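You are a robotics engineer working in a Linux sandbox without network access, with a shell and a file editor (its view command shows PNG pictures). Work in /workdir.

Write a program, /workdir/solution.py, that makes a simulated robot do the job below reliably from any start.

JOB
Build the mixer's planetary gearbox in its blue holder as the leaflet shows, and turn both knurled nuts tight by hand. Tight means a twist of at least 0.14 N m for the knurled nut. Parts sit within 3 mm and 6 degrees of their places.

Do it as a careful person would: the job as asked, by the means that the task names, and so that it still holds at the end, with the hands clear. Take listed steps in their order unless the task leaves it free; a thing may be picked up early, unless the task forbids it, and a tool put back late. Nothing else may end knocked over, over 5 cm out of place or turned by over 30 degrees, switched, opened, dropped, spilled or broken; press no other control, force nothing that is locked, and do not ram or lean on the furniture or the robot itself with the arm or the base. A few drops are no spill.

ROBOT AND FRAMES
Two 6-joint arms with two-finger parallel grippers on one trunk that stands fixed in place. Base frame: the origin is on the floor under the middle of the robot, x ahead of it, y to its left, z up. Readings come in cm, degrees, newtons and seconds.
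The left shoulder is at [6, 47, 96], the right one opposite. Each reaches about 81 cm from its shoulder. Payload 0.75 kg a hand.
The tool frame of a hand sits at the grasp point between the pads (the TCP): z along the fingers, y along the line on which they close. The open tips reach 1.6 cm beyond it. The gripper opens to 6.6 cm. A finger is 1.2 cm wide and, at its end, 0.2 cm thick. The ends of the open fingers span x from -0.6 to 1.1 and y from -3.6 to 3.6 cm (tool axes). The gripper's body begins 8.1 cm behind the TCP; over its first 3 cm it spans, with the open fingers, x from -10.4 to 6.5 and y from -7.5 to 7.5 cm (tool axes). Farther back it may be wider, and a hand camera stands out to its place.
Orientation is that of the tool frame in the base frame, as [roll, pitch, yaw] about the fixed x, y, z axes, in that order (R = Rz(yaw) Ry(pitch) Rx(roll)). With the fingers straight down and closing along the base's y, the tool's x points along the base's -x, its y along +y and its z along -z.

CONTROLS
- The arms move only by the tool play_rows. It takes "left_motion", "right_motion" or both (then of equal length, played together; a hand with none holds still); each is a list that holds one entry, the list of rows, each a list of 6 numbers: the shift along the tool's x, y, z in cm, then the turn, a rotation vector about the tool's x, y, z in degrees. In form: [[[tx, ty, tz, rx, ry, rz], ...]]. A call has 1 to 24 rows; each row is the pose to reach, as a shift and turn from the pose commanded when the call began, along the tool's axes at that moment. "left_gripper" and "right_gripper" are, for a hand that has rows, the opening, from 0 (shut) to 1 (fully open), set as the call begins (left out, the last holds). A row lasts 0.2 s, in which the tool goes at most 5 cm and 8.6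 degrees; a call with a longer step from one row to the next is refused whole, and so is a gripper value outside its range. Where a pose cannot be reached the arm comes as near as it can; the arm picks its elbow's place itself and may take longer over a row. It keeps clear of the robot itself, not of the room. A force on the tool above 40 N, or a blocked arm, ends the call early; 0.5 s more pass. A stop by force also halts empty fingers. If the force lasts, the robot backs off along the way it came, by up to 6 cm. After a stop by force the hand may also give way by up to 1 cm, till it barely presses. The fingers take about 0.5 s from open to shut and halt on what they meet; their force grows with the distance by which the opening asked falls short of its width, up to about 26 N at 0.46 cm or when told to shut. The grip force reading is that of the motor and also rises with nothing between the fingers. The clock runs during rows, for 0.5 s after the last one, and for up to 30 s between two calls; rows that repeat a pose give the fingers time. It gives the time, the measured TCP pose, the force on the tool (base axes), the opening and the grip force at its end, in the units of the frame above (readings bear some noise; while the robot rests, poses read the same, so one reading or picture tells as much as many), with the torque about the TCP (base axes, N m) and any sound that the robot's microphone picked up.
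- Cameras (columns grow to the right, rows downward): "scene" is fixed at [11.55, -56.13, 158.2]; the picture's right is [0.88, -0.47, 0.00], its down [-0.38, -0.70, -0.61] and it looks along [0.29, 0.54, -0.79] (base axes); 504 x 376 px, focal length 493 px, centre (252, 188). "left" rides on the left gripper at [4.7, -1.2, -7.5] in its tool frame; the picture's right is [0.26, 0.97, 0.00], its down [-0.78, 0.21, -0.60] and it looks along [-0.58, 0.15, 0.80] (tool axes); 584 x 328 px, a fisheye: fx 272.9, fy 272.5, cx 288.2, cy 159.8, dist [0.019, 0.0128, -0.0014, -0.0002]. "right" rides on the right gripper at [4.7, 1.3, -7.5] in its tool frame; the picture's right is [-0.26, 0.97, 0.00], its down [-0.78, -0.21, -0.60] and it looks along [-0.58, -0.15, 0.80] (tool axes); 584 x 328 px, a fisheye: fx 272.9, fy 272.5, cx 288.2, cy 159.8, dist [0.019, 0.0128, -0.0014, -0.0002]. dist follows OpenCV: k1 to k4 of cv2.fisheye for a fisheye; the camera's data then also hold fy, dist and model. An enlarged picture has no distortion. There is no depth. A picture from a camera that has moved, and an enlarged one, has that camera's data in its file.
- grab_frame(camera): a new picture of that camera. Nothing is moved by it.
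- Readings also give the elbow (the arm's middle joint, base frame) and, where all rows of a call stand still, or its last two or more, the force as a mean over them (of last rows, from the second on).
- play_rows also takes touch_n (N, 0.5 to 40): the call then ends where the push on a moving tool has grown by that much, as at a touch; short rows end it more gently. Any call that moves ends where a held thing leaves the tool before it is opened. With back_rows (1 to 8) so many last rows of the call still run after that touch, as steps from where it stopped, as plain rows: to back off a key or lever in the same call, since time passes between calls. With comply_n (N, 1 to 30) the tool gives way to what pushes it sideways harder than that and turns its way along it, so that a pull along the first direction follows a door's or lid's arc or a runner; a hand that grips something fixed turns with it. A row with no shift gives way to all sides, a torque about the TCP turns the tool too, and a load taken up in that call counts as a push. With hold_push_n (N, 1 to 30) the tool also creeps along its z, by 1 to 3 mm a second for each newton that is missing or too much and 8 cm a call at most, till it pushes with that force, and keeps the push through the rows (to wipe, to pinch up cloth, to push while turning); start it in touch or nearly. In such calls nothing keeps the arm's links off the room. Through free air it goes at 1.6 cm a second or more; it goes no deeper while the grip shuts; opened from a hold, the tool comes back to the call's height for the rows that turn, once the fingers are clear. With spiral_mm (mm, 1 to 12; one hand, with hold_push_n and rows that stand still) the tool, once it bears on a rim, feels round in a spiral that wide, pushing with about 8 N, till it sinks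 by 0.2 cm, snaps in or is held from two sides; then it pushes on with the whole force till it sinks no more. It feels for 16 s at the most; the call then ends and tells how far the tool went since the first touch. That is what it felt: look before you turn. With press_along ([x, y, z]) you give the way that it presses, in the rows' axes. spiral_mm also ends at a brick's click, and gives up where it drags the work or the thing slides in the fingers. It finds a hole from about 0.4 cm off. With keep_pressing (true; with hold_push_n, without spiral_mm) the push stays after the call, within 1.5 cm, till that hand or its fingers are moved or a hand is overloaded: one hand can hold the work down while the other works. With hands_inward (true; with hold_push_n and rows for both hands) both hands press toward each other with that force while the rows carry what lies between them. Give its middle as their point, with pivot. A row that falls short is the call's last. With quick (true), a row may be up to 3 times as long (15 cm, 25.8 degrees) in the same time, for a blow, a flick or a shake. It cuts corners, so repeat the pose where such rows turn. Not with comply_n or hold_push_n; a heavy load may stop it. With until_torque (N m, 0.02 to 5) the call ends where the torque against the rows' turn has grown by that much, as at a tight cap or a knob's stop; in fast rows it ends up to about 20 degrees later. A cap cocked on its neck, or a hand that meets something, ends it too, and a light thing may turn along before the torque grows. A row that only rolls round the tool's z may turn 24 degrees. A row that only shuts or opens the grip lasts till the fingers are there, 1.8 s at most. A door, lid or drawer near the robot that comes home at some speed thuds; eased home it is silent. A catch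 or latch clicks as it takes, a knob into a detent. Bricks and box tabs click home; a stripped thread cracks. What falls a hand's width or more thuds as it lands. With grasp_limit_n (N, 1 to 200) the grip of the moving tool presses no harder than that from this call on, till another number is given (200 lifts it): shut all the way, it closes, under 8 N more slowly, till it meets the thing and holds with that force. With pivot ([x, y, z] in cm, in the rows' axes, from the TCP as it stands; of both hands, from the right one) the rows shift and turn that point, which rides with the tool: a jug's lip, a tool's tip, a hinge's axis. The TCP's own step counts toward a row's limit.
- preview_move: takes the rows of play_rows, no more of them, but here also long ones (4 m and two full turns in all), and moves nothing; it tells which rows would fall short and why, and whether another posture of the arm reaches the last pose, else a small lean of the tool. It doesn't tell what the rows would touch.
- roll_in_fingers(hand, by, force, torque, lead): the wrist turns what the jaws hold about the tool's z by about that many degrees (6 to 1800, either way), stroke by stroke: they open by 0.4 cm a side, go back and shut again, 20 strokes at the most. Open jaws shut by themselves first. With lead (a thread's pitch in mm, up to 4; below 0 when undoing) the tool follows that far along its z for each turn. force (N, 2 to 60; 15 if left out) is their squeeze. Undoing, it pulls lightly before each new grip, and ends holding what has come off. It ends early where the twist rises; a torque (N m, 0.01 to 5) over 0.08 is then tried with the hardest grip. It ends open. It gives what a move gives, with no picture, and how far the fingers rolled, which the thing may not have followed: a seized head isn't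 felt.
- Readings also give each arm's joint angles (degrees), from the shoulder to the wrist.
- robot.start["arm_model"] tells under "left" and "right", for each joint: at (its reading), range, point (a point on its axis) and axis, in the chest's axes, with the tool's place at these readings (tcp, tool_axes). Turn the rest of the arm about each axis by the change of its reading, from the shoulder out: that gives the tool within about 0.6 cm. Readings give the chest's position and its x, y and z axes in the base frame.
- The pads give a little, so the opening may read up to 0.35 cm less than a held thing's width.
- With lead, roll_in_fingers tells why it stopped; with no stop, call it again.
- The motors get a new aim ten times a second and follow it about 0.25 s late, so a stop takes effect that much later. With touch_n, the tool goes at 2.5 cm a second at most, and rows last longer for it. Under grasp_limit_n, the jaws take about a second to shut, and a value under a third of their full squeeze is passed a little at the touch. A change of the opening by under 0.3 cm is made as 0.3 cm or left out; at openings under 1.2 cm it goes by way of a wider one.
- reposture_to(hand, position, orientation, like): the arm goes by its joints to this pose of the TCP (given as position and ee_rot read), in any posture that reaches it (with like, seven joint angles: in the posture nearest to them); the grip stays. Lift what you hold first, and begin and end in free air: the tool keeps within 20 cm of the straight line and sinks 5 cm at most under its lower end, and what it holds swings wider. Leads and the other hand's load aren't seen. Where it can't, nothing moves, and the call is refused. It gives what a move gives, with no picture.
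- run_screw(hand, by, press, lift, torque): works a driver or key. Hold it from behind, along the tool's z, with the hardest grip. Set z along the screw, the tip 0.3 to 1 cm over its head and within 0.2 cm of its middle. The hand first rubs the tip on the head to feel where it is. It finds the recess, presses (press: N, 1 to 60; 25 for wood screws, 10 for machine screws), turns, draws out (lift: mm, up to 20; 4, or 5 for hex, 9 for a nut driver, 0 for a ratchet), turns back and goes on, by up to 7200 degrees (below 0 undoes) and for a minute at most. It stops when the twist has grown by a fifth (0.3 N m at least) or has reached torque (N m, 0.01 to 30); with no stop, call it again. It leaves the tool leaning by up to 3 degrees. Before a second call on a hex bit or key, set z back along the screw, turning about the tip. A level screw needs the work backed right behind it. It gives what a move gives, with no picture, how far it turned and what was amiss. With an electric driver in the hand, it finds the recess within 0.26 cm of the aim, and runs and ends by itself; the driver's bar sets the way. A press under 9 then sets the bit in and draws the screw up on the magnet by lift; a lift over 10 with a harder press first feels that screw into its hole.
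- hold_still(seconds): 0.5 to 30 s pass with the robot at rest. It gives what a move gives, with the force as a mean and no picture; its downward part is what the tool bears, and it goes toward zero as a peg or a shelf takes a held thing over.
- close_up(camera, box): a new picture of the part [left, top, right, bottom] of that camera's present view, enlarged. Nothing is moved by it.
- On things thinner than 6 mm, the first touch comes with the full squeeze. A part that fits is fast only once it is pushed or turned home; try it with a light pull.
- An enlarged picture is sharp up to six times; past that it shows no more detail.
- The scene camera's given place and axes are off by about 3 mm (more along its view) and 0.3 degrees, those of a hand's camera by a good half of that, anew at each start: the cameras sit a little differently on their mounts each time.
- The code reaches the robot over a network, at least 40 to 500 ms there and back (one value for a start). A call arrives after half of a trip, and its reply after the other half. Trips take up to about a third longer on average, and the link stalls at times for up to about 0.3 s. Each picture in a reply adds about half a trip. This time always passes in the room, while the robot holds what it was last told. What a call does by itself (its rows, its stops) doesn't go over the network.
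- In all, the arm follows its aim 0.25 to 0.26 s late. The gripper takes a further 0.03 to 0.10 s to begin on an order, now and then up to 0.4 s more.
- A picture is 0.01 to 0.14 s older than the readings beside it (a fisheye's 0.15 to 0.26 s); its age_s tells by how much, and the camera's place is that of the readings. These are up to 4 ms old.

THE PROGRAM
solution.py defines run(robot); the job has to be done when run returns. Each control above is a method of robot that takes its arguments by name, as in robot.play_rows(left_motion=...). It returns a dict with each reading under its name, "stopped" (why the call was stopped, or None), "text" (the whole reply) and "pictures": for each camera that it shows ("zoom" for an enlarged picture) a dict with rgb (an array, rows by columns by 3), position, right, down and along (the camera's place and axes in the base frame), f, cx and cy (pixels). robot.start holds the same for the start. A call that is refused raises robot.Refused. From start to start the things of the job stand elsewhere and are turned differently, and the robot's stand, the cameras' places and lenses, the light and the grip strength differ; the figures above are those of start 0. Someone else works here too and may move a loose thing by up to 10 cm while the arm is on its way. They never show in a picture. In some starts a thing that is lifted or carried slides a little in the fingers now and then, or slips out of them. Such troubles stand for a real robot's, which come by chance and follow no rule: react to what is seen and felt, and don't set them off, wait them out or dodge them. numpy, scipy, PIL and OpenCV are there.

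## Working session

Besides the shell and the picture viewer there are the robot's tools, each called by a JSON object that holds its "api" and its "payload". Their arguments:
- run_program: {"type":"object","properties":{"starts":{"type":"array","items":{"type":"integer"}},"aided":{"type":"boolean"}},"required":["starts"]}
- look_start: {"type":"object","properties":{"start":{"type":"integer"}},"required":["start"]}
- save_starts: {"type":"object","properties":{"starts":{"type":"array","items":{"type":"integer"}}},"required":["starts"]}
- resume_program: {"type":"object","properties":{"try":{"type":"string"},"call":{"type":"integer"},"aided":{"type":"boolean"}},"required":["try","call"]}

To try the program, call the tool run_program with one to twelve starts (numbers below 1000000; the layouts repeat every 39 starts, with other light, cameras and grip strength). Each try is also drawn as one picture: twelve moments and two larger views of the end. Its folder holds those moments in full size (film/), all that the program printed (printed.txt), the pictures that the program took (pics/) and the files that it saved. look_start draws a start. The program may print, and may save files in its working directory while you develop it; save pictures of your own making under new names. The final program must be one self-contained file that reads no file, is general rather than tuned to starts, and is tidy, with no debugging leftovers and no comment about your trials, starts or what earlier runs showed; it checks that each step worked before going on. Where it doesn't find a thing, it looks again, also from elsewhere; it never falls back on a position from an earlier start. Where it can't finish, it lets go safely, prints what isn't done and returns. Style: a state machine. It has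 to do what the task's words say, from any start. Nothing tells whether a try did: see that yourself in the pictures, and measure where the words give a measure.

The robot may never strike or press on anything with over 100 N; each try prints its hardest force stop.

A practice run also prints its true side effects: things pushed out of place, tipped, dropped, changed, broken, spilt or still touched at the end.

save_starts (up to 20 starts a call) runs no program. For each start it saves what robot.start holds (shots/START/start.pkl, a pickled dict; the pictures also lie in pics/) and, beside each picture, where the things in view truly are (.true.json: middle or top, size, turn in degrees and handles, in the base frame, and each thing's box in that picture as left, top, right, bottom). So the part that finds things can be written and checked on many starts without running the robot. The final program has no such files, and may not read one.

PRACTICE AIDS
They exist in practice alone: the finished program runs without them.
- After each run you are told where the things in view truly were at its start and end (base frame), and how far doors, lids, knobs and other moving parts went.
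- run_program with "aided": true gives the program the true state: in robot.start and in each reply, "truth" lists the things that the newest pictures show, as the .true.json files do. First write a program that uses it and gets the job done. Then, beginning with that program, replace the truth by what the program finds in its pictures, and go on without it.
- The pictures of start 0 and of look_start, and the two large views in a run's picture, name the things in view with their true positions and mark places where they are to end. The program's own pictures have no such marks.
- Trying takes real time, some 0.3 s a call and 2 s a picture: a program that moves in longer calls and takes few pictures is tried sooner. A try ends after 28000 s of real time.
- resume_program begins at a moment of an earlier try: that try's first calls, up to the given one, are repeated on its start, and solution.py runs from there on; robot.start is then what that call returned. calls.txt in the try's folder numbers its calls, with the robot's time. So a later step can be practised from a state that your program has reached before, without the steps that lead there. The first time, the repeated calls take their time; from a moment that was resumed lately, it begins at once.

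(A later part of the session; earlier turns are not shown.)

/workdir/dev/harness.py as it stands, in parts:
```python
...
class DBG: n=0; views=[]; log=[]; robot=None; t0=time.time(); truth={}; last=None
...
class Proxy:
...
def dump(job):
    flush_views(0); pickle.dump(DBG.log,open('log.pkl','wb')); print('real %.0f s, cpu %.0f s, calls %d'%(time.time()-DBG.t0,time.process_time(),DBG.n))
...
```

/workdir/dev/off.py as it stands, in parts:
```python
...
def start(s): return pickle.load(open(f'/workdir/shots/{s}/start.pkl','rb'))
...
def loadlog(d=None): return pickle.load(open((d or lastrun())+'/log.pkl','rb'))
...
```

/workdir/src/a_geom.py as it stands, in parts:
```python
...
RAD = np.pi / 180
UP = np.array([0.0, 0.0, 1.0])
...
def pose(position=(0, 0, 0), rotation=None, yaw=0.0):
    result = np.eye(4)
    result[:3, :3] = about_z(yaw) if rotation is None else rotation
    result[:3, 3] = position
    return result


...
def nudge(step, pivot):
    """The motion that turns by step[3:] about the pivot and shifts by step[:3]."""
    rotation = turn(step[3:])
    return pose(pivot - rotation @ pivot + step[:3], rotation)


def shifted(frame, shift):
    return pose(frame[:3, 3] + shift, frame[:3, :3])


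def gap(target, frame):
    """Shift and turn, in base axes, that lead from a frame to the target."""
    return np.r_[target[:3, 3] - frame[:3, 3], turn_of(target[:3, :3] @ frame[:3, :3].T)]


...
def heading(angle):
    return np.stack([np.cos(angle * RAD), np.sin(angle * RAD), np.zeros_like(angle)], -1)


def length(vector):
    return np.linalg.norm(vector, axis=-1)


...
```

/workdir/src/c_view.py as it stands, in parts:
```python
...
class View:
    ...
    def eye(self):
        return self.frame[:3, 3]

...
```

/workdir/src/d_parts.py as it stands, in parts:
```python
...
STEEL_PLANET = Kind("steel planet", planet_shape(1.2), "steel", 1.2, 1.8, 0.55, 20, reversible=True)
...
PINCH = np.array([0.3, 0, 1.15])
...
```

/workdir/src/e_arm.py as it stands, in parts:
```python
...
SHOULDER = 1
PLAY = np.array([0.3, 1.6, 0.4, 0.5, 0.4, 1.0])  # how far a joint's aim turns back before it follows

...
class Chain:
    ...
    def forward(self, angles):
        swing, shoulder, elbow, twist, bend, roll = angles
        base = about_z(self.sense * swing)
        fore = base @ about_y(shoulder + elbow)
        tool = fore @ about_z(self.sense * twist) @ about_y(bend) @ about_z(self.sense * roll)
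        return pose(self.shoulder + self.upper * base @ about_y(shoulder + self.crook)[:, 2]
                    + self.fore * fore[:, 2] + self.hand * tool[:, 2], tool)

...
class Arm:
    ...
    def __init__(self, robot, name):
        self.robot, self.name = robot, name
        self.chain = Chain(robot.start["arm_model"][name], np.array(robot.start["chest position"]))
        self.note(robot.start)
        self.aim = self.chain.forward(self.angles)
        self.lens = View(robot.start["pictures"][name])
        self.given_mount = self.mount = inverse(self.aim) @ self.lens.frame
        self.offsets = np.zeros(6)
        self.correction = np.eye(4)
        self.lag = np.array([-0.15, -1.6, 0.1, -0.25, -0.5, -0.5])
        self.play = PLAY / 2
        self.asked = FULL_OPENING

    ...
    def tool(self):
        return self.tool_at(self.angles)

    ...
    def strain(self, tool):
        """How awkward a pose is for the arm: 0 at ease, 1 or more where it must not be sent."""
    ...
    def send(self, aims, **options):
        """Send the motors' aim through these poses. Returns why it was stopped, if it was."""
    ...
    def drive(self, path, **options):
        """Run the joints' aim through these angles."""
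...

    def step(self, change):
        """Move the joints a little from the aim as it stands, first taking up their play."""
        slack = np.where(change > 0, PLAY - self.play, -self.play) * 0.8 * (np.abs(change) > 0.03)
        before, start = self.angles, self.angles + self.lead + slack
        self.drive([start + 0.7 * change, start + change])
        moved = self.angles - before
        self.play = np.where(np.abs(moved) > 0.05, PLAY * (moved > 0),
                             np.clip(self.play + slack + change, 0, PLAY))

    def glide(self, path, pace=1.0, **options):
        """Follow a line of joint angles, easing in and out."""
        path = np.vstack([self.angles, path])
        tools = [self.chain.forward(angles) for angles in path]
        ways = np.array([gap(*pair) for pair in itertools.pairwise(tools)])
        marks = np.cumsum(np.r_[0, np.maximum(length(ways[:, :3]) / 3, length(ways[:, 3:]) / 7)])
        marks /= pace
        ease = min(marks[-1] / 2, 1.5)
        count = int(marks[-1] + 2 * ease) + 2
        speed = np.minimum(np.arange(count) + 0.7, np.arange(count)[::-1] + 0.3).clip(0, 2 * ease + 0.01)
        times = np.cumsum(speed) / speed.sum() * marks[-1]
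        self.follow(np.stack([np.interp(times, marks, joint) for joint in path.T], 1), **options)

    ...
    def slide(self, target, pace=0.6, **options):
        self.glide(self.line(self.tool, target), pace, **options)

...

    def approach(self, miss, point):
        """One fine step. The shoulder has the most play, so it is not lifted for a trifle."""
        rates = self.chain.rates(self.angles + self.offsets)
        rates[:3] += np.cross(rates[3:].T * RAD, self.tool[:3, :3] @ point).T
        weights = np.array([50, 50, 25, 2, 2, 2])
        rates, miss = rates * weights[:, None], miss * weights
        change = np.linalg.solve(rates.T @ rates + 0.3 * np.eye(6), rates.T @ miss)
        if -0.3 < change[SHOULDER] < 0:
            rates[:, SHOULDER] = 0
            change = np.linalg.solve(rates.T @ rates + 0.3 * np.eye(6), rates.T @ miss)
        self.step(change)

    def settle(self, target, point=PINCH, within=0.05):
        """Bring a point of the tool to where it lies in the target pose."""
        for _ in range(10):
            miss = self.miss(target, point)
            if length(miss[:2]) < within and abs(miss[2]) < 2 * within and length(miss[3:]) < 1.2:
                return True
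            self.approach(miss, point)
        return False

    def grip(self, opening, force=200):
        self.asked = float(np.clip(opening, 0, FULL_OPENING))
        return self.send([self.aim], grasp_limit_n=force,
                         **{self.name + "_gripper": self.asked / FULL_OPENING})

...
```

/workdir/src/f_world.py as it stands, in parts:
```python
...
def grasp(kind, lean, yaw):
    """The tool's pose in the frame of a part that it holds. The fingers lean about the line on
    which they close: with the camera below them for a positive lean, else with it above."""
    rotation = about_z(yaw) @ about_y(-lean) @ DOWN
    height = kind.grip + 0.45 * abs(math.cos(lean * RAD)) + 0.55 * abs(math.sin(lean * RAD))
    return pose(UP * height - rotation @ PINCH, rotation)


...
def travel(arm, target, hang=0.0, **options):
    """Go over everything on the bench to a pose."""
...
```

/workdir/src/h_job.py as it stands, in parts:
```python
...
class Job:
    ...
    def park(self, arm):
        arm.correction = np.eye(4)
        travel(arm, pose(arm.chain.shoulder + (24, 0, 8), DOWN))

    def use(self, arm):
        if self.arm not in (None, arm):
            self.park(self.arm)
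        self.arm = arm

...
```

View /workdir/runs/016_start1/film.png

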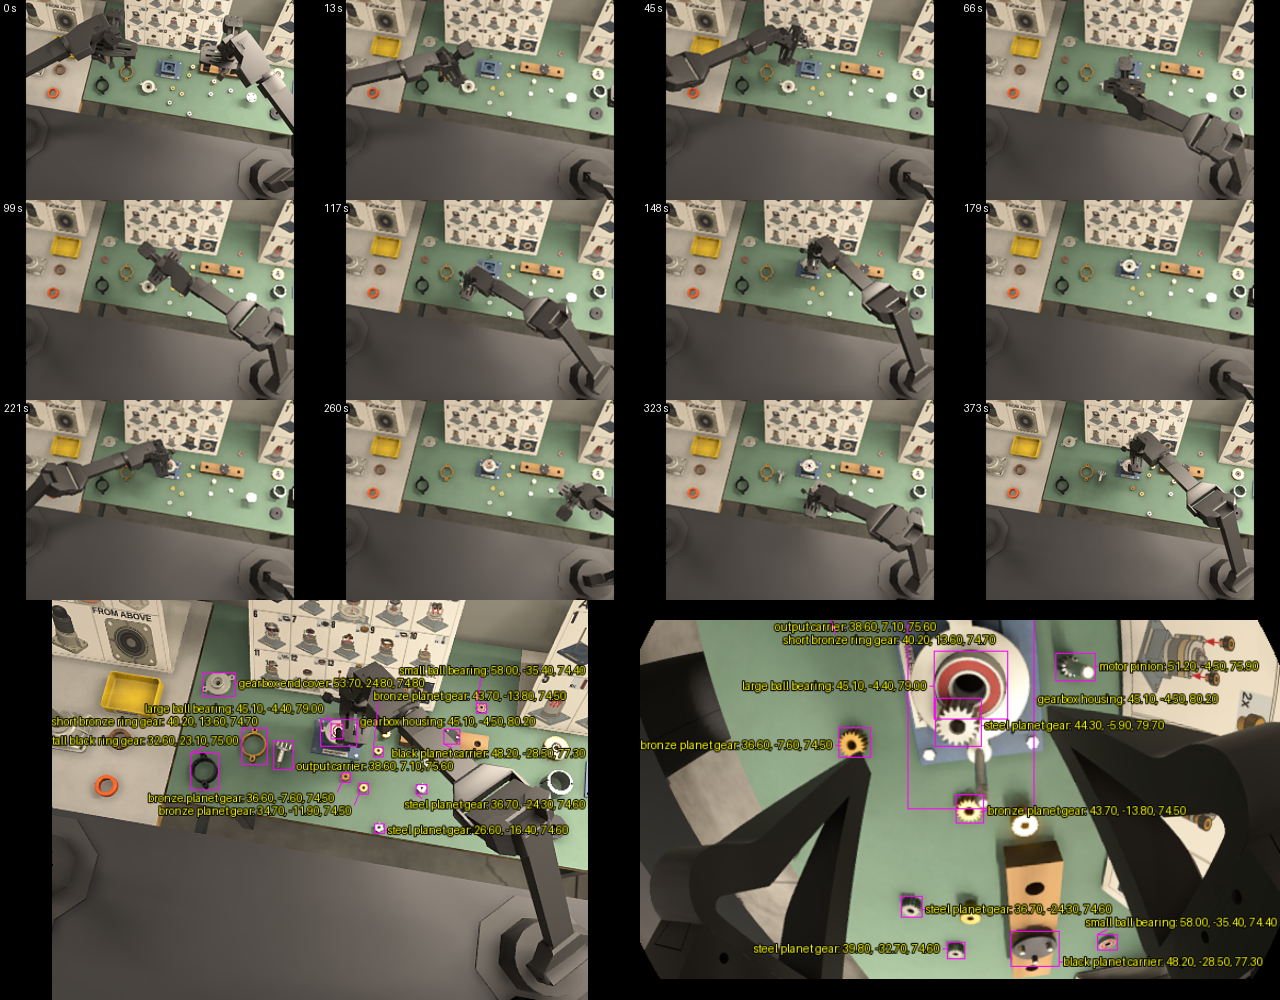

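```bash
cd /workdir; cat > /tmp/a.py <<'E'
exec(open('/workdir/dev/lib.py').read())
np.set_printoptions(precision=2,suppress=True,linewidth=200,floatmode='fixed',sign=' ')
L=loadlog('/workdir/runs/016_start1')
for l in L:
    if 'drive' in l and (68<=l['drive']<=98 or 236<l['drive']<273):
        print(l['drive'],l['n'],'da',l['aim']-l['q0']-l['lead0'],'dq',l['q']-l['q0'],'lead',l['lead'])
        q=l['q']
print(q)
E
python3 /tmp/a.py
```

```text
68 10 da [-0.06  2.70  3.81  0.44 -6.44 -0.39] dq [-0.19  2.48  3.45  0.60 -5.98 -0.85] lead [ 0.02  0.08  0.67  0.20 -0.68  0.15]
69 2 da [ 0.33  0.44  0.23 -0.67 -0.58  1.30] dq [ 0.20  0.47  0.47 -0.55 -0.94  1.26] lead [ 0.16  0.05  0.43  0.08 -0.32  0.19]
70 2 da [-0.30  0.00 -0.63  0.56  0.72 -1.38] dq [ 0.02  0.30 -0.45  0.41  0.67 -1.09] lead [-0.16 -0.25  0.25  0.24 -0.27 -0.09]
71 2 da [-0.11 -1.60  0.49 -0.55 -0.61  1.17] dq [-0.20  0.05 -0.20 -0.27 -0.36  1.00] lead [-0.08 -1.90  0.94 -0.04 -0.53  0.07]
72 2 da [ 0.35 -0.37  0.70  0.44  0.38 -1.31] dq [-0.01 -0.04  0.38  0.20  0.57 -1.29] lead [ 0.28 -2.23  1.25  0.20 -0.72  0.05]
73 2 da [ 0.09 -0.33 -0.01 -0.46 -0.82  1.42] dq [ 0.16 -0.11 -0.02 -0.35 -0.50  1.28] lead [ 0.21 -2.45  1.26  0.09 -1.04  0.19]
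74 2 da [-0.28  0.00 -0.74  0.57  0.74 -1.27] dq [ 0.01 -0.15 -0.13  0.08  0.44 -0.47] lead [-0.07 -2.29  0.65  0.58 -0.74 -0.61]
75 2 da [-0.07  0.00  0.02  0.12 -0.64 -0.07] dq [-0.05  0.05 -0.16  0.49 -0.37 -0.55] lead [-0.09 -2.34  0.83  0.21 -1.00 -0.13]
76 2 da [-0.03  0.00  0.41 -0.70  0.47  1.19] dq [-0.06 -0.40  0.65 -0.49 -0.25  0.89] lead [-0.06 -1.94  0.58  0.00 -0.29  0.18]
77 2 da [ 0.31  1.47 -0.46  0.51 -0.04 -1.19] dq [ 0.10  0.01 -0.04  0.28 -0.05 -0.81] lead [ 0.14 -0.48  0.17  0.24 -0.28 -0.21]
78 2 da [-0.29  0.28 -0.08 -0.50 -0.00  1.11] dq [-0.03 -0.02  0.06 -0.27  0.05  0.77] lead [-0.11 -0.18  0.03  0.02 -0.33  0.13]
80 2 da [-0.23  0.15  0.31  0.88 -0.61 -1.31] dq [-0.25 -0.06  0.28  0.57 -0.38 -1.04] lead [-0.15 -0.11  0.30  0.23 -0.68 -0.20]
81 2 da [-0.01  1.43  0.18  0.04 -0.37  1.15] dq [-0.09  0.89  0.35 -0.01 -0.86  1.01] lead [-0.07  0.43  0.13  0.28 -0.19 -0.05]
82 2 da [ 0.35 -2.08 -0.37 -0.00  0.69 -1.35] dq [-0.04  0.03 -0.10  0.05  0.23 -0.93] lead [ 0.32 -1.68 -0.14  0.23  0.27 -0.47]
83 2 da [ 0.13 -0.80  0.00  0.01  0.19  1.07] dq [ 0.31 -0.66 -0.02 -0.16  0.65  0.68] lead [ 0.14 -1.82 -0.12  0.40 -0.19 -0.08]
84 2 da [-0.41  0.00 -0.27  0.49 -0.50 -1.10] dq [-0.15  0.08 -1.04  0.49  0.13 -0.93] lead [-0.12 -1.90  0.64  0.40 -0.82 -0.26]
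85 2 da [-0.05  0.00  0.93 -0.71 -0.45  1.30] dq [-0.25 -0.12  0.63 -0.23 -0.70  0.64] lead [ 0.08 -1.78  0.93 -0.07 -0.56  0.40]
86 2 da [ 0.45  0.00  0.22 -0.11  0.64 -0.88] dq [ 0.21 -0.03  0.17 -0.28  0.38 -0.47] lead [ 0.32 -1.75  0.99  0.09 -0.31 -0.01]
87 2 da [ 0.01  0.00  0.12  0.56 -0.45  1.16] dq [ 0.10  0.05 -0.11  0.07  0.02  1.06] lead [ 0.24 -1.80  1.21  0.58 -0.77  0.09]
88 2 da [-0.31  0.00  0.44  0.03 -0.04 -1.38] dq [-0.08 -0.19  1.00  0.35 -0.68 -1.25] lead [ 0.01 -1.61  0.65  0.26 -0.13 -0.04]
89 2 da [-0.02  0.00 -0.81 -0.60  0.57  1.28] dq [-0.00  0.05 -0.33 -0.33  0.60  1.09] lead [-0.00 -1.67  0.18 -0.01 -0.16  0.14]
91 2 da [ 0.43  0.25 -0.58 -0.77  0.07 -1.15] dq [ 0.14 -0.17 -0.15 -0.86  0.07 -0.89] lead [ 0.18 -1.36 -0.03 -0.00 -0.31 -0.25]
92 2 da [ 0.06  1.70 -0.44  0.45  0.01  1.30] dq [ 0.11  0.14 -0.15 -0.07 -0.17  1.12] lead [ 0.13  0.20 -0.32  0.52 -0.14 -0.07]
93 2 da [-0.02  0.29 -0.32  0.45  0.52 -1.29] dq [ 0.06  0.55 -0.80  0.41  0.63 -1.04] lead [ 0.04 -0.06  0.16  0.56 -0.25 -0.32]
94 2 da [-0.36  0.00 -0.03 -0.68  0.08  1.24] dq [-0.27  0.25 -0.46 -0.30  0.43  0.89] lead [-0.05 -0.30  0.59  0.18 -0.60  0.03]
95 2 da [ 0.40  0.00 -0.07 -0.06  0.14 -1.11] dq [ 0.07 -0.10  0.04 -0.10 -0.10 -0.78] lead [ 0.28 -0.21  0.48  0.21 -0.35 -0.30]
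96 2 da [ 0.08  0.00  0.40  0.47  0.37  1.18] dq [ 0.10  0.00  0.17  0.10  0.31  0.55] lead [ 0.26 -0.21  0.72  0.58 -0.29  0.33]
97 2 da [-0.01  0.00 -0.41 -0.46 -0.56 -0.92] dq [-0.01 -0.01  0.05  0.10 -0.20 -0.36] lead [ 0.26 -0.20  0.26  0.02 -0.65 -0.23]
98 2 da [-0.02  0.00 -0.13 -0.53 -0.06  1.00] dq [ 0.06  0.11 -0.32 -0.57  0.03  0.81] lead [ 0.18 -0.31  0.45  0.06 -0.74 -0.04]
237 9 da [ 0.67  1.53  2.04 -0.53 -3.16  0.27] dq [ 0.63  1.26  2.56 -0.87 -2.98  0.38] lead [ 0.05  0.42  0.08  0.35 -0.41 -0.27]
238 2 da [-0.34  0.50 -0.36 -0.50 -0.59  0.91] dq [-0.24  0.71 -0.20 -0.12 -0.24  0.43] lead [-0.05  0.21 -0.09 -0.03 -0.75  0.22]
239 2 da [ 0.38  0.00 -0.27 -0.01  0.40 -1.05] dq [ 0.00  0.06 -0.09 -0.07 -0.16 -0.66] lead [ 0.33  0.15 -0.26  0.04 -0.20 -0.16]
240 2 da [ 0.13  0.00 -0.28  0.50  0.67  1.15] dq [ 0.21 -0.03 -0.12  0.31  0.15  0.70] lead [ 0.25  0.18 -0.42  0.22  0.33  0.29]
241 2 da [-0.31  0.00 -0.10 -0.64  0.13 -1.09] dq [ 0.01  0.45 -1.22 -0.51  1.08 -0.36] lead [-0.06 -0.27  0.70  0.09 -0.62 -0.43]
242 2 da [-0.06 -1.72  1.41  0.63 -1.23  0.89] dq [-0.05 -0.13  1.08  0.54 -1.42  0.37] lead [-0.08 -1.86  1.03  0.18 -0.43  0.09]
243 2 da [-0.02 -0.52  0.42 -0.66  0.39 -1.11] dq [-0.09 -0.35  0.21 -0.34  0.33 -0.92] lead [-0.01 -2.03  1.23 -0.14 -0.37 -0.11]
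244 2 da [ 0.30  0.00 -0.44  0.50  0.09  1.34] dq [ 0.15 -0.47  0.44  0.01 -0.07  1.13] lead [ 0.14 -1.56  0.36  0.35 -0.20  0.10]
245 2 da [-0.30  1.52 -0.43  0.03 -0.31 -1.29] dq [-0.16 -0.01 -0.02  0.14 -0.38 -1.01] lead [-0.00 -0.03 -0.06  0.25 -0.13 -0.17]
246 2 da [ 0.31  0.28 -0.03 -0.43  0.01  1.20] dq [-0.01  0.01 -0.01 -0.11 -0.02  0.52] lead [ 0.32  0.23 -0.08 -0.07 -0.10  0.50]
247 2 da [ 0.10  0.20 -0.02  0.44  0.03 -0.86] dq [ 0.24  0.55 -0.45  0.11  0.23 -0.21] lead [ 0.18 -0.11  0.35  0.25 -0.30 -0.16]
249 2 da [-0.43  0.00  0.45 -0.65 -0.49  0.84] dq [-0.19 -0.02  0.26 -0.60 -0.32  0.63] lead [-0.17 -0.15  0.70  0.16 -0.56 -0.02]
250 2 da [ 0.02  0.00 -0.43  0.68  0.43 -1.30] dq [ 0.00  0.08 -0.30  0.48  0.45 -1.23] lead [-0.15 -0.24  0.57  0.35 -0.58 -0.09]
251 2 da [-0.02  0.00  0.35 -0.50 -0.49  1.38] dq [-0.09 -0.03  0.08 -0.15 -0.53  1.14] lead [-0.08 -0.21  0.84  0.00 -0.53  0.16]
252 2 da [ 0.33  0.00  0.01 -0.02  0.62 -1.23] dq [ 0.02 -0.01  0.05 -0.16  0.31 -0.50] lead [ 0.23 -0.20  0.80  0.14 -0.22 -0.57]
253 2 da [ 0.07  0.00 -0.02  0.56 -0.03  0.83] dq [ 0.01  0.14 -0.06  0.62  0.17  0.16] lead [ 0.29 -0.33  0.85  0.08 -0.42  0.10]
254 2 da [ 0.04  0.00 -0.22 -0.82  0.07 -0.94] dq [ 0.05 -0.06  0.13 -0.76 -0.13 -0.56] lead [ 0.28 -0.28  0.50  0.02 -0.21 -0.28]
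255 2 da [ 0.00  0.00 -0.56  0.71  0.41  1.20] dq [ 0.08  0.04 -0.32  0.25  0.53  0.92] lead [ 0.20 -0.32  0.25  0.47 -0.33 -0.00]
256 2 da [-0.30  0.00 -0.01  0.01 -0.67 -1.23] dq [ 0.00  0.04 -0.36  0.35 -0.11 -1.09] lead [-0.10 -0.35  0.60  0.13 -0.88 -0.14]
257 2 da [-0.10  0.00  0.60 -0.65 -0.15  1.32] dq [-0.10 -0.04  0.47 -0.62 -0.49  0.86] lead [-0.10 -0.31  0.73  0.11 -0.54  0.32]
258 2 da [ 0.28  0.00 -0.43  0.68  0.57 -1.01] dq [ 0.06 -0.02 -0.09  0.43  0.35 -0.38] lead [ 0.12 -0.29  0.38  0.36 -0.32 -0.31]
260 2 da [-0.40  0.00  0.42 -0.57 -0.56  0.91] dq [-0.33 -0.06  0.16 -0.14 -0.24  0.38] lead [-0.02 -0.36  0.93 -0.18 -0.87  0.14]
261 2 da [ 0.43  0.00  0.05 -0.05 -0.11 -1.03] dq [ 0.10 -0.01  0.67 -0.35 -0.74 -0.66] lead [ 0.31 -0.34  0.31  0.11 -0.24 -0.23]
262 2 da [ 0.08  0.00 -0.91  0.71  0.92  1.17] dq [ 0.18  0.00 -0.50  0.31  0.85  0.74] lead [ 0.21 -0.34 -0.11  0.51 -0.16  0.20]
263 2 da [-0.33  0.00 -0.10 -0.43 -0.57 -1.10] dq [ 0.08 -0.03 -0.38 -0.19 -0.27 -0.31] lead [-0.20 -0.32  0.17  0.27 -0.46 -0.59]
264 2 da [-0.40  0.00  0.66  0.55 -0.03 -0.01] dq [-0.47  0.04 -0.11  0.39  0.08 -0.30] lead [-0.13 -0.35  0.94  0.43 -0.58 -0.30]
265 2 da [ 0.52  0.00  0.70 -0.57 -0.36  1.03] dq [ 0.24 -0.02  0.53 -0.22 -0.22  0.75] lead [ 0.15 -0.33  1.10  0.08 -0.72 -0.02]
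266 2 da [ 0.07  0.00 -0.43 -0.01  0.44 -1.22] dq [ 0.05 -0.01  0.26 -0.09 -0.14 -0.84] lead [ 0.17 -0.32  0.42  0.17 -0.14 -0.40]
267 2 da [ 0.01  0.00 -0.67  0.52  0.56  1.13] dq [ 0.06  0.07 -0.39  0.26  0.62  0.61] lead [ 0.12 -0.39  0.14  0.43 -0.20  0.12]
268 2 da [-0.29  0.00 -0.09 -0.56 -0.55 -1.02] dq [-0.15  0.03 -0.23 -0.16 -0.42 -0.67] lead [-0.02 -0.42  0.28  0.02 -0.33 -0.22]
269 2 da [ 0.33  0.00  0.40  0.02  0.57  1.19] dq [-0.01  0.01  0.00 -0.05  0.04  0.50] lead [ 0.32 -0.43  0.68  0.09  0.20  0.47]
270 2 da [ 0.11  0.00  0.39  0.43 -0.56 -0.89] dq [ 0.25 -0.06  0.11  0.13  0.12 -0.10] lead [ 0.18 -0.37  0.96  0.39 -0.48 -0.33]
271 2 da [-0.38  0.00  0.40 -0.47 -0.80 -0.01] dq [-0.21  0.00  0.59  0.01 -0.76 -0.41] lead [ 0.00 -0.38  0.77 -0.09 -0.52  0.06]
272 2 da [ 0.30  1.40  0.17 -0.05 -0.31  1.08] dq [ 0.09  1.21  0.02 -0.31 -0.32  1.25] lead [ 0.21 -0.18  0.91  0.17 -0.52 -0.10]
[  43.00   49.23   59.54    9.40   69.17  126.73]
```

```bash
cd /workdir; cat > dev/t2.py <<'E'
def run(robot):
    DBG.robot=robot=Proxy(robot); job=Job(robot); arm=job.arms[1]; C=arm.chain
    try:
        job.park(job.arms[0])
        q0=np.array([43.,33,60,10,76,110]); out=heading(43.); side=heading(133.)
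        def series(tag,n,step,rows):
            travel(arm,C.forward(q0))
            arm.send([shifted(arm.aim,-UP*k) for k in (.5,1,1.5)])
            R=[]
            for i in range(n):
                a=arm.aim; arm.send([nudge(np.array(step(i),float)*(k+1)/rows,a[:3,3])@a for k in range(rows)])
                R.append(gap(arm.aim,C.forward(arm.angles))[:3]@np.array([out,side,UP]).T)
            R=np.array(R); print(tag,rows,'sd of diff',np.diff(R,axis=0).std(0),'sd',R.std(0)); print('  ',' '.join('%5.2f'%x for x in R[:,0]))
        for rows in (1,4,12,24): series('down .2',14,lambda i:[0,0,-.2,0,0,0],rows)
        series('down .05',20,lambda i:[0,0,-.05,0,0,0],1)
        series('down .1',20,lambda i:[0,0,-.1,0,0,0],1)
        series('down .1 yaw',20,lambda i:[0,0,-.1,0,0,(-1)**i],1)
    except Exception: traceback.print_exc()
    finally: dump(job)
E
./mk harness t2
```

```text
(no output)
```

{"api": "run_program", "payload": {"starts": [1,40]}}

```text
start 1: the program ran to its end; ended at 218 s after 131 calls; force stops 0; side effects: none; picture: runs/017_start1/film.png
truly, at the start (base frame, cm): gearbox housing middle [35.1, 2.9, 77.8], turned -102.0 degrees; large ball bearing middle [44.6, 24.8, 74.4], turned -134.0 degrees; output carrier middle [37.1, -40.6, 77.0], turned 153.0 degrees; black planet carrier middle [48.2, -28.5, 77.3], turned -90.0 degrees; motor pinion middle [51.2, -4.5, 75.9], turned 167.0 degrees; steel planet gear middle [29.9, -7.4, 74.6], turned -117.0 degrees; steel planet gear middle [36.7, -24.3, 74.6], turned 77.0 degrees; steel planet gear middle [39.8, -32.7, 74.6], turned -87.0 degrees; steel planet gear middle [26.6, -16.4, 74.6], turned -68.0 degrees; bronze planet gear middle [36.6, -7.6, 74.5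], turned 61.0 degrees; bronze planet gear middle [34.7, -11.9, 74.5], turned -2.0 degrees; bronze planet gear middle [43.7, -13.8, 74.5], turned 20.0 degrees; tall black ring gear middle [32.6, 23.1, 75.0], turned -164.0 degrees; short bronze ring gear middle [40.2, 13.6, 74.7], turned -173.0 degrees; gearbox end cover middle [53.7, 24.8, 74.8], turned 125.0 degrees; small ball bearing middle [58.0, -35.4, 74.4], turned 52.0 degrees
truly, at the end (base frame, cm): gearbox housing middle [35.1, 2.9, 77.8], turned -102.0 degrees; large ball bearing middle [44.6, 24.8, 74.4], turned -134.0 degrees; output carrier middle [37.1, -40.6, 77.0], turned 153.0 degrees; black planet carrier middle [48.2, -28.5, 77.3], turned -90.0 degrees; motor pinion middle [51.2, -4.5, 75.9], turned 167.0 degrees; steel planet gear middle [29.9, -7.4, 74.6], turned -117.0 degrees; steel planet gear middle [36.7, -24.3, 74.6], turned 77.0 degrees; steel planet gear middle [39.8, -32.7, 74.6], turned -87.0 degrees; steel planet gear middle [26.6, -16.4, 74.6], turned -68.0 degrees; bronze planet gear middle [36.6, -7.6, 74.5], turned 61.0 degrees; bronze planet gear middle [34.7, -11.9, 74.5], turned -2.0 degrees; bronze planet gear middle [43.7, -13.8, 74.5], turned 20.0 degrees; tall black ring gear middle [32.6, 23.1, 75.0], turned -164.0 degrees; short bronze ring gear middle [40.2, 13.6, 74.7], turned -173.0 degrees; gearbox end cover middle [53.7, 24.8, 74.8], turned 125.0 degrees; small ball bearing middle [58.0, -35.4, 74.4], turned 52.0 degrees
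down .2 1 sd of diff [0.05 0.01 0.11] sd [0.06 0.02 0.07]
   -0.08 -0.04 -0.07 -0.11 -0.03 -0.08 -0.03 -0.06 -0.12 -0.18 -0.11 -0.19 -0.20 -0.20
down .2 4 sd of diff [0.05 0.01 0.13] sd [0.04 0.01 0.18]
   -0.06 -0.11 -0.08 -0.18 -0.09 -0.10 -0.02 -0.02 -0.07 -0.02 -0.06 -0.03 -0.06 -0.07
down .2 12 sd of diff [0.05 0.02 0.1 ] sd [0.04 0.02 0.1 ]
   -0.09 -0.00 -0.01 -0.08 -0.11 -0.06 -0.07 -0.09 -0.08 -0.10 -0.07 -0.11 -0.16 -0.10
down .2 24 sd of diff [0.07 0.01 0.13] sd [0.04 0.02 0.34]
   -0.05 -0.03 -0.06  0.06 -0.03  0.01 -0.06 -0.06  0.03 -0.09 -0.02 -0.05 -0.00 -0.05
down .05 1 sd of diff [0.03 0.01 0.07] sd [0.04 0.01 0.12]
   -0.08 -0.07 -0.08 -0.08 -0.08 -0.10 -0.10 -0.11 -0.10 -0.02 -0.01 -0.06 -0.04 -0.03 -0.03 -0.01 -0.01 -0.03 -0.08  0.01
down .1 1 sd of diff [0.02 0.01 0.05] sd [0.07 0.02 0.33]
    0.02  0.01  0.01 -0.01 -0.01 -0.01 -0.04 -0.09 -0.09 -0.07 -0.10 -0.13 -0.14 -0.12 -0.11 -0.16 -0.19 -0.18 -0.16 -0.17
down .1 yaw 1 sd of diff [0.05 0.04 0.11] sd [0.07 0.05 0.1 ]
   -0.10 -0.17 -0.16 -0.04 -0.04 -0.08 -0.01 -0.08 -0.10 -0.18 -0.19 -0.19 -0.18 -0.18 -0.19 -0.18 -0.24 -0.19 -0.20 -0.22
real 92 s, cpu 1 s, calls 131

start 40: the program ran to its end; ended at 233 s after 131 calls; force stops 0; side effects: none; picture: runs/017_start40/film.png
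truly, at the start (base frame, cm): gearbox housing middle [35.1, 2.9, 77.8], turned -102.0 degrees; large ball bearing middle [44.6, 24.8, 74.4], turned -134.0 degrees; output carrier middle [37.1, -40.6, 77.0], turned 153.0 degrees; black planet carrier middle [48.2, -28.5, 77.3], turned -90.0 degrees; motor pinion middle [51.2, -4.5, 75.9], turned 167.0 degrees; steel planet gear middle [29.9, -7.4, 74.6], turned -117.0 degrees; steel planet gear middle [36.7, -24.3, 74.6], turned 77.0 degrees; steel planet gear middle [39.8, -32.7, 74.6], turned -87.0 degrees; steel planet gear middle [26.6, -16.4, 74.6], turned -68.0 degrees; bronze planet gear middle [36.6, -7.6, 74.5], turned 61.0 degrees; bronze planet gear middle [34.7, -11.9, 74.5], turned -2.0 degrees; bronze planet gear middle [43.7, -13.8, 74.5], turned 20.0 degrees; tall black ring gear middle [32.6, 23.1, 75.0], turned -164.0 degrees; short bronze ring gear middle [40.2, 13.6, 74.7], turned -173.0 degrees; gearbox end cover middle [53.7, 24.8, 74.8], turned 125.0 degrees; small ball bearing middle [58.0, -35.4, 74.4], turned 52.0 degrees
truly, at the end (base frame, cm): gearbox housing middle [35.1, 2.9, 77.8], turned -102.0 degrees; large ball bearing middle [44.6, 24.8, 74.4], turned -134.0 degrees; output carrier middle [37.1, -40.6, 77.0], turned 153.0 degrees; black planet carrier middle [48.2, -28.5, 77.3], turned -90.0 degrees; motor pinion middle [51.2, -4.5, 75.9], turned 167.0 degrees; steel planet gear middle [29.9, -7.4, 74.6], turned -117.0 degrees; steel planet gear middle [36.7, -24.3, 74.6], turned 77.0 degrees; steel planet gear middle [39.8, -32.7, 74.6], turned -87.0 degrees; steel planet gear middle [26.6, -16.4, 74.6], turned -68.0 degrees; bronze planet gear middle [36.6, -7.6, 74.5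], turned 61.0 degrees; bronze planet gear middle [34.7, -11.9, 74.5], turned -2.0 degrees; bronze planet gear middle [43.7, -13.8, 74.5], turned 20.0 degrees; tall black ring gear middle [32.6, 23.1, 75.0], turned -164.0 degrees; short bronze ring gear middle [40.2, 13.6, 74.7], turned -173.0 degrees; gearbox end cover middle [53.7, 24.8, 74.8], turned 125.0 degrees; small ball bearing middle [58.0, -35.4, 74.4], turned 52.0 degrees
down .2 1 sd of diff [0.04 0.01 0.05] sd [0.03 0.01 0.07]
   -0.12 -0.18 -0.13 -0.13 -0.15 -0.13 -0.15 -0.13 -0.15 -0.17 -0.21 -0.16 -0.10 -0.17
down .2 4 sd of diff [0.07 0.02 0.13] sd [0.05 0.01 0.33]
   -0.15 -0.05 -0.09 -0.02  0.01 -0.01 -0.05 -0.10 -0.17 -0.02 -0.06 -0.12 -0.05 -0.09
down .2 12 sd of diff [0.04 0.02 0.08] sd [0.03 0.01 0.07]
   -0.03 -0.05 -0.02 -0.05 -0.03 -0.10 -0.10 -0.01 -0.06 -0.03 -0.08 -0.03 -0.05 -0.04
down .2 24 sd of diff [0.04 0.02 0.09] sd [0.05 0.02 0.27]
   -0.07 -0.05 -0.14 -0.16 -0.13 -0.07 -0.02 -0.02 -0.04 -0.04 -0.01 -0.02 -0.06 -0.02
down .05 1 sd of diff [0.03 0.01 0.07] sd [0.03 0.02 0.08]
   -0.08  0.00 -0.00 -0.01  0.01  0.01  0.01  0.02 -0.01 -0.01 -0.04 -0.03 -0.02 -0.01 -0.00  0.03  0.04 -0.00  0.01  0.01
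down .1 1 sd of diff [0.03 0.01 0.05] sd [0.06 0.01 0.24]
   -0.05 -0.06 -0.05  0.00 -0.03 -0.03  0.03  0.04  0.04  0.02 -0.03 -0.07 -0.13 -0.13 -0.13 -0.12 -0.10 -0.12 -0.12 -0.13
down .1 yaw 1 sd of diff [0.04 0.07 0.07] sd [0.06 0.05 0.1 ]
   -0.10 -0.14 -0.08 -0.04 -0.04 -0.06 -0.03 -0.07 -0.11 -0.10 -0.10 -0.19 -0.19 -0.18 -0.22 -0.21 -0.15 -0.15 -0.12 -0.18
real 97 s, cpu 1 s, calls 131
```

```bash
cd /workdir; python3 - <<'E'
s=open('src/e_arm.py').read()
s=s.replace("PLAY = np.array([0.3, 1.6, 0.4, 0.5, 0.4, 1.0])","PLAY = np.array([0.3, 1.7, 0.3, 0.3, 0.2, 0.4])")
s=s.replace("self.lag = np.array([-0.15, -1.6, 0.1, -0.25, -0.5, -0.5])","self.lag = np.array([-0.1, -1.8, 0.3, 0.0, -0.5, -0.2])")
a=s.index('    def step(self'); b=s.index('    def glide(self')
s=s[:a]+'''    def step(self, change):
        """Move the joints a little from the aim as it stands, first taking up most of their play."""
        turning = np.sign(change) * (np.abs(change) > 0.04) * (change * (self.play - PLAY / 2) < 0)
        lead = self.lead + turning * np.minimum(PLAY / 3, np.abs(change))
        if change[SHOULDER] > 0.02:
            lead[SHOULDER] = max(self.lead[SHOULDER], self.lag[SHOULDER] + PLAY[SHOULDER] - 0.4)
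        elif change[SHOULDER] < -0.02:
            lead[SHOULDER] = min(self.lead[SHOULDER], self.lag[SHOULDER] + 0.3)
        self.play = np.where(np.abs(change) > 0.04, PLAY * (change > 0), self.play)
        self.drive([self.angles + lead + share * change for share in (0.7, 1)])

'''+s[b:]
a=s.index('    def approach(self'); b=s.index('    def grip(self')
s=s[:a]+'''    def approach(self, miss, point):
        """One fine step. The shoulder has the most play, so it is not lifted for a trifle."""
        rates = self.chain.rates(self.angles + self.offsets)
        rates[:3] += np.cross(rates[3:].T * RAD, self.tool[:3, :3] @ point).T
        weights = np.array([50, 50, 25, 2, 2, 2])
        gains = np.repeat([0.85, np.clip(length(miss[3:]) / 2.5, 0.25, 0.9)], 3)
        rates, miss = rates * weights[:, None], miss * weights * gains
        change = np.linalg.solve(rates.T @ rates + np.eye(6), rates.T @ miss)
        if -0.3 < change[SHOULDER] < 0:
            rates[:, SHOULDER] = 0
            change = np.linalg.solve(rates.T @ rates + np.eye(6), rates.T @ miss)
        self.step(change)

    def settle(self, target, point=PINCH, within=0.06):
        """Bring a point of the tool to where it lies in the target pose."""
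        for _ in range(12):
            miss = self.miss(target, point)
            if length(miss[:2]) < within and abs(miss[2]) < 2 * within and length(miss[3:]) < 1.5:
                return True
            miss[2] = max(miss[2], -0.5)
            self.approach(miss, point)
        return False

'''+s[b:]
open('src/e_arm.py','w').write(s)
E
cat > dev/t2.py <<'E'
def run(robot):
    DBG.robot=robot=Proxy(robot); job=Job(robot); rng=np.random.default_rng(int(robot.start['left_position'][0]*100))
    try:
        for arm in job.arms: job.park(arm)
        N=[];E=[];Z=[]
        for arm in job.arms:
          job.use(arm)
          for trial in range(6):
            while True:
                p=np.array([rng.uniform(38,52),rng.uniform(-12,12),91]); lean=rng.choice([-30,-20,-10,10,25])
                T=pose(p)@grasp(STEEL_PLANET,lean,rng.uniform(0,360))
                if arm.strain(T)<.6 and arm.strain(shifted(T,UP*-12))<.8: break
            T=shifted(T,-UP*5)
            travel(arm,shifted(T,UP*4)); arm.slide(shifted(T,UP*1.1),.4); n=DBG.n; m0=arm.miss(shifted(T,UP*1.1),PINCH)
            ok=arm.settle(shifted(T,UP*.5)); n1=DBG.n-n; T=shifted(T,[*rng.normal(0,.06,2),0]); ok2=arm.settle(shifted(T,UP*.2)); n2=DBG.n-n-n1
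            R=[]
            for k in range(14):
                m=arm.miss(shifted(T,-UP*.7),PINCH); R.append((-m[2]-.7,length(m[:2]),length(m[3:])))
                if m[2]>-.06: break
                m[2]=max(m[2],-.16); arm.approach(m,PINCH)
            R=np.array(R); print(arm.name,lean,arm.angles.round(),m0[:3],ok,n1,ok2,n2); print('   z',R[:,0]); print('   e',R[:,1],'rot %.1f'%R[:,2].max()); E+=list(R[:,1])
        print('lateral rms %.3f max %.2f'%(np.sqrt(np.mean(np.square(E))),max(E)))
    except Exception: traceback.print_exc()
    finally: dump(job)
E
./mk harness t2
```

```text
(no output)
```

{"api": "run_program", "payload": {"starts": [1,2]}}

```text
start 1: the program ran to its end; ended at 306 s after 237 calls; force stops 0; side effects: none; picture: runs/018_start1/film.png
truly, at the start (base frame, cm): gearbox housing middle [35.1, 2.9, 77.8], turned -102.0 degrees; large ball bearing middle [44.6, 24.8, 74.4], turned -134.0 degrees; output carrier middle [37.1, -40.6, 77.0], turned 153.0 degrees; black planet carrier middle [48.2, -28.5, 77.3], turned -90.0 degrees; motor pinion middle [51.2, -4.5, 75.9], turned 167.0 degrees; steel planet gear middle [29.9, -7.4, 74.6], turned -117.0 degrees; steel planet gear middle [36.7, -24.3, 74.6], turned 77.0 degrees; steel planet gear middle [39.8, -32.7, 74.6], turned -87.0 degrees; steel planet gear middle [26.6, -16.4, 74.6], turned -68.0 degrees; bronze planet gear middle [36.6, -7.6, 74.5], turned 61.0 degrees; bronze planet gear middle [34.7, -11.9, 74.5], turned -2.0 degrees; bronze planet gear middle [43.7, -13.8, 74.5], turned 20.0 degrees; tall black ring gear middle [32.6, 23.1, 75.0], turned -164.0 degrees; short bronze ring gear middle [40.2, 13.6, 74.7], turned -173.0 degrees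; gearbox end cover middle [53.7, 24.8, 74.8], turned 125.0 degrees; small ball bearing middle [58.0, -35.4, 74.4], turned 52.0 degrees
truly, at the end (base frame, cm): gearbox housing middle [35.1, 2.9, 77.8], turned -102.0 degrees; large ball bearing middle [44.6, 24.8, 74.4], turned -134.0 degrees; output carrier middle [37.1, -40.6, 77.0], turned 153.0 degrees; black planet carrier middle [48.2, -28.5, 77.3], turned -90.0 degrees; motor pinion middle [51.2, -4.5, 75.9], turned 167.0 degrees; steel planet gear middle [29.9, -7.4, 74.6], turned -117.0 degrees; steel planet gear middle [36.7, -24.3, 74.6], turned 77.0 degrees; steel planet gear middle [39.8, -32.7, 74.6], turned -87.0 degrees; steel planet gear middle [26.6, -16.4, 74.6], turned -68.0 degrees; bronze planet gear middle [36.6, -7.6, 74.5], turned 61.0 degrees; bronze planet gear middle [34.7, -11.9, 74.5], turned -2.0 degrees; bronze planet gear middle [43.7, -13.8, 74.5], turned 20.0 degrees; tall black ring gear middle [32.6, 23.1, 75.0], turned -164.0 degrees; short bronze ring gear middle [40.2, 13.6, 74.7], turned -173.0 degrees; gearbox end cover middle [53.7, 24.8, 74.8], turned 125.0 degrees; small ball bearing middle [58.0, -35.4, 74.4], turned 52.0 degrees
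left 25 [ 60.  46.  57. -22.  63.  58.] [ 0.1   0.18 -0.31] False 12 True 1
   z [ 0.21  0.05  0.04 -0.06 -0.15 -0.28 -0.44 -0.6  -0.81]
   e [0.03 0.01 0.   0.05 0.04 0.05 0.08 0.13 0.09] rot 0.8
left -10 [ 43.  31.  81.  10.  65. 105.] [-0.04  0.14 -0.08] True 3 True 7
   z [ 0.22  0.2   0.19  0.02 -0.01 -0.02 -0.21 -0.25 -0.39 -0.63 -0.65]
   e [0.04 0.08 0.13 0.12 0.14 0.14 0.08 0.1  0.08 0.11 0.07] rot 0.6
left 10 [  45.   39.   67.    9.   79. -116.] [ 0.02  0.11 -0.16] True 5 True 2
   z [ 0.21  0.15 -0.07 -0.15 -0.26 -0.74]
   e [0.06 0.07 0.07 0.08 0.2  0.1 ] rot 0.8
left -10 [42. 44. 59.  9. 82. 69.] [0.21 0.03 0.14] True 7 True 2
   z [ 0.11 -0.05 -0.12 -0.39 -0.71]
   e [0.03 0.11 0.1  0.1  0.11] rot 1.2
left 10 [ 48.  28.  86.   5.  57. -27.] [ 0.18  0.09 -0.07] True 4 True 11
   z [ 0.17  0.15  0.14 -0.09 -0.11 -0.35 -0.39 -0.44 -0.52 -0.8 ]
   e [0.04 0.02 0.07 0.08 0.07 0.02 0.06 0.09 0.07 0.03] rot 0.7
left 10 [ 40.  41.  63.   9.  72. -67.] [-0.06  0.14 -0.03] False 12 True 2
   z [ 0.16  0.12 -0.12 -0.2  -0.45 -0.67]
   e [0.03 0.04 0.03 0.04 0.09 0.13] rot 0.7
right -10 [ 44.  44.  58.   2.  69. 167.] [-0.01 -0.2  -0.16] True 4 True 3
   z [ 0.18  0.14  0.06 -0.21 -0.3  -0.53 -0.55 -0.62 -0.71]
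   e [0.05 0.04 0.05 0.08 0.09 0.07 0.07 0.07 0.1 ] rot 0.7
right 25 [ 59.  32.  83. -26.  53.  68.] [ 0.15 -0.03 -0.13] True 3 True 5
   z [ 0.13  0.08 -0.19 -0.24 -0.42 -0.56 -0.61 -0.75]
   e [0.05 0.03 0.04 0.04 0.1  0.1  0.1  0.04] rot 0.3
right 25 [ 60.  47.  55. -11.  56.  25.] [ 0.04 -0.02  0.18] True 3 True 1
   z [ 0.26 -0.08 -0.2  -0.41 -0.66]
   e [0.03 0.09 0.08 0.11 0.11] rot 0.6
right 25 [ 38.  43.  63.  18.  56. -44.] [-0.01 -0.01 -0.34] True 2 True 6
   z [ 0.17  0.1  -0.05 -0.24 -0.27 -0.54 -0.69]
   e [0.03 0.06 0.16 0.1  0.08 0.12 0.1 ] rot 0.8
right 25 [ 51.  49.  52.  -9. 103. 158.] [-0.03 -0.09 -0.19] True 4 True 9
   z [ 0.13  0.05  0.   -0.11 -0.17 -0.36 -0.53 -0.63 -0.72]
   e [0.05 0.04 0.07 0.07 0.04 0.04 0.02 0.1  0.11] rot 0.9
right -20 [  49.   41.   65.  -20.   67. -107.] [ 0.09 -0.01 -0.06] False 12 True 4
   z [ 0.19  0.07 -0.04 -0.13 -0.29 -0.39 -0.72]
   e [0.05 0.05 0.05 0.02 0.04 0.05 0.09] rot 0.8
lateral rms 0.080 max 0.20
real 133 s, cpu 4 s, calls 237

start 2: the program ran to its end; ended at 400 s after 280 calls; force stops 0; side effects: none; picture: runs/018_start2/film.png
truly, at the start (base frame, cm): gearbox housing middle [33.2, 3.2, 77.8], turned -26.0 degrees; large ball bearing middle [29.2, 11.4, 74.4], turned -5.0 degrees; output carrier middle [40.3, -39.1, 77.0], turned -105.0 degrees; black planet carrier middle [50.6, -20.8, 77.3], turned -91.0 degrees; motor pinion middle [32.6, -14.4, 75.9], turned 102.0 degrees; steel planet gear middle [29.4, -12.3, 74.6], turned 110.0 degrees; steel planet gear middle [32.7, -17.9, 74.6], turned 177.0 degrees; steel planet gear middle [33.7, -29.1, 74.6], turned -140.0 degrees; steel planet gear middle [45.1, -30.5, 74.6], turned -1.0 degrees; bronze planet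 gear middle [38.4, -4.5, 74.5], turned -172.0 degrees; bronze planet gear middle [31.8, -6.4, 74.5], turned 99.0 degrees; bronze planet gear middle [44.9, -18.7, 74.5], turned 14.0 degrees; tall black ring gear middle [35.6, 29.0, 75.0], turned -100.0 degrees; short bronze ring gear middle [38.1, 16.5, 74.7], turned -124.0 degrees; gearbox end cover middle [59.2, 29.8, 74.8], turned -164.0 degrees; small ball bearing middle [61.1, -27.5, 74.4], turned 13.0 degrees
truly, at the end (base frame, cm): gearbox housing middle [33.2, 3.2, 77.8], turned -26.0 degrees; large ball bearing middle [29.2, 11.4, 74.4], turned -5.0 degrees; output carrier middle [40.3, -39.1, 77.0], turned -105.0 degrees; black planet carrier middle [50.6, -20.8, 77.3], turned -91.0 degrees; motor pinion middle [32.6, -14.4, 75.9], turned 102.0 degrees; steel planet gear middle [29.4, -12.3, 74.6], turned 110.0 degrees; steel planet gear middle [32.7, -17.9, 74.6], turned 177.0 degrees; steel planet gear middle [33.7, -29.1, 74.6], turned -140.0 degrees; steel planet gear middle [45.1, -30.5, 74.6], turned -1.0 degrees; bronze planet gear middle [38.4, -4.5, 74.5], turned -172.0 degrees; bronze planet gear middle [31.8, -6.4, 74.5], turned 99.0 degrees; bronze planet gear middle [44.9, -18.7, 74.5], turned 14.0 degrees; tall black ring gear middle [35.6, 29.0, 75.0], turned -100.0 degrees; short bronze ring gear middle [38.1, 16.5, 74.7], turned -124.0 degrees; gearbox end cover middle [59.2, 29.8, 74.8], turned -164.0 degrees; small ball bearing middle [61.1, -27.5, 74.4], turned 13.0 degrees
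left -30 [ 44.  46.  59.   9.  47. 163.] [ 0.11  0.21 -0.33] False 12 True 11
   z [ 0.32  0.32  0.3   0.16 -0.26 -0.28 -0.18 -0.23 -0.38 -0.61 -0.86]
   e [0.04 0.03 0.24 0.16 0.13 0.14 0.12 0.18 0.15 0.12 0.15] rot 1.2
left -30 [  58.   33.   82.  -25.   42. -131.] [ 0.2   0.1  -0.15] True 6 True 7
   z [ 0.16  0.09  0.13 -0.01 -0.24 -0.24 -0.32 -0.36 -0.56 -0.68]
   e [0.06 0.14 0.16 0.15 0.07 0.08 0.09 0.2  0.06 0.06] rot 0.8
left -30 [  63.   55.   42.  -13.   57. -154.] [ 0.03 -0.01  0.11] True 8 True 10
   z [ 0.15 -0.56 -0.56 -0.64]
   e [0.05 0.17 0.11 0.13] rot 1.5
left 25 [ 36.  46.  58.  23.  64. -64.] [-0.13  0.03 -0.23] False 12 True 6
   z [ 0.18  0.17  0.02 -0.09 -0.43 -0.44 -0.51 -0.52 -0.51 -0.72]
   e [0.04 0.09 0.07 0.09 0.08 0.11 0.12 0.12 0.11 0.12] rot 1.0
left -20 [39. 30. 85. 22. 61. 99.] [ 0.02  0.14 -0.08] True 11 True 8
   z [ 0.21  0.2   0.11 -0.02 -0.05 -0.1  -0.2  -0.4  -0.6  -0.68]
   e [0.05 0.16 0.18 0.12 0.1  0.03 0.05 0.08 0.05 0.05] rot 0.5
left -10 [ 42.  50.  48.   9.  80. 113.] [-0.06  0.03  0.15] True 2 True 1
   z [ 0.22 -0.08 -0.12 -0.14 -0.26 -0.57 -0.7 ]
   e [0.06 0.08 0.05 0.04 0.05 0.05 0.03] rot 0.8
right 10 [ 43.  32.  79.   5.  60. -26.] [-0.   -0.05 -0.12] True 2 True 1
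   z [ 0.16 -0.02 -0.28 -0.48 -0.49 -0.72]
   e [0.04 0.1  0.13 0.15 0.28 0.01] rot 0.9
right 25 [45. 49. 51. -1. 56.  1.] [ 0.03 -0.07 -0.15] True 2 False 12
   z [ 0.04  0.07  0.02 -0.   -0.16 -0.43 -0.58 -0.61 -0.78]
   e [0.07 0.07 0.09 0.07 0.03 0.04 0.08 0.06 0.12] rot 1.0
right -20 [ 49.  38.  71.  10.  54. 151.] [-0.05 -0.04 -0.24] True 5 True 8
   z [ 0.23  0.21  0.22  0.07 -0.02 -0.16 -0.21 -0.26 -0.48 -0.6  -0.69]
   e [0.06 0.1  0.12 0.1  0.07 0.04 0.05 0.13 0.01 0.03 0.02] rot 0.7
right -30 [  54.   44.   63.  -28.   59. -114.] [-0.06 -0.01 -0.02] False 12 True 8
   z [ 0.19  0.17  0.1  -0.16 -0.18 -0.21 -0.27 -0.58 -0.67]
   e [0.02 0.09 0.11 0.09 0.1  0.03 0.09 0.15 0.2 ] rot 0.8
right 10 [  46.   37.   71.   10.   75. -101.] [-0.11  0.05 -0.04] True 3 True 1
   z [ 0.18  0.11  0.01 -0.1  -0.38 -0.7 ]
   e [0.01 0.05 0.02 0.01 0.12 0.17] rot 0.6
right 10 [51. 31. 82. -9. 62. 51.] [ 0.02 -0.06 -0.05] True 3 True 3
   z [ 0.18  0.15 -0.03 -0.11 -0.43 -0.5  -0.47 -0.6  -0.74]
   e [0.03 0.03 0.07 0.07 0.09 0.02 0.25 0.17 0.13] rot 0.8
lateral rms 0.108 max 0.28
real 179 s, cpu 4 s, calls 280
```

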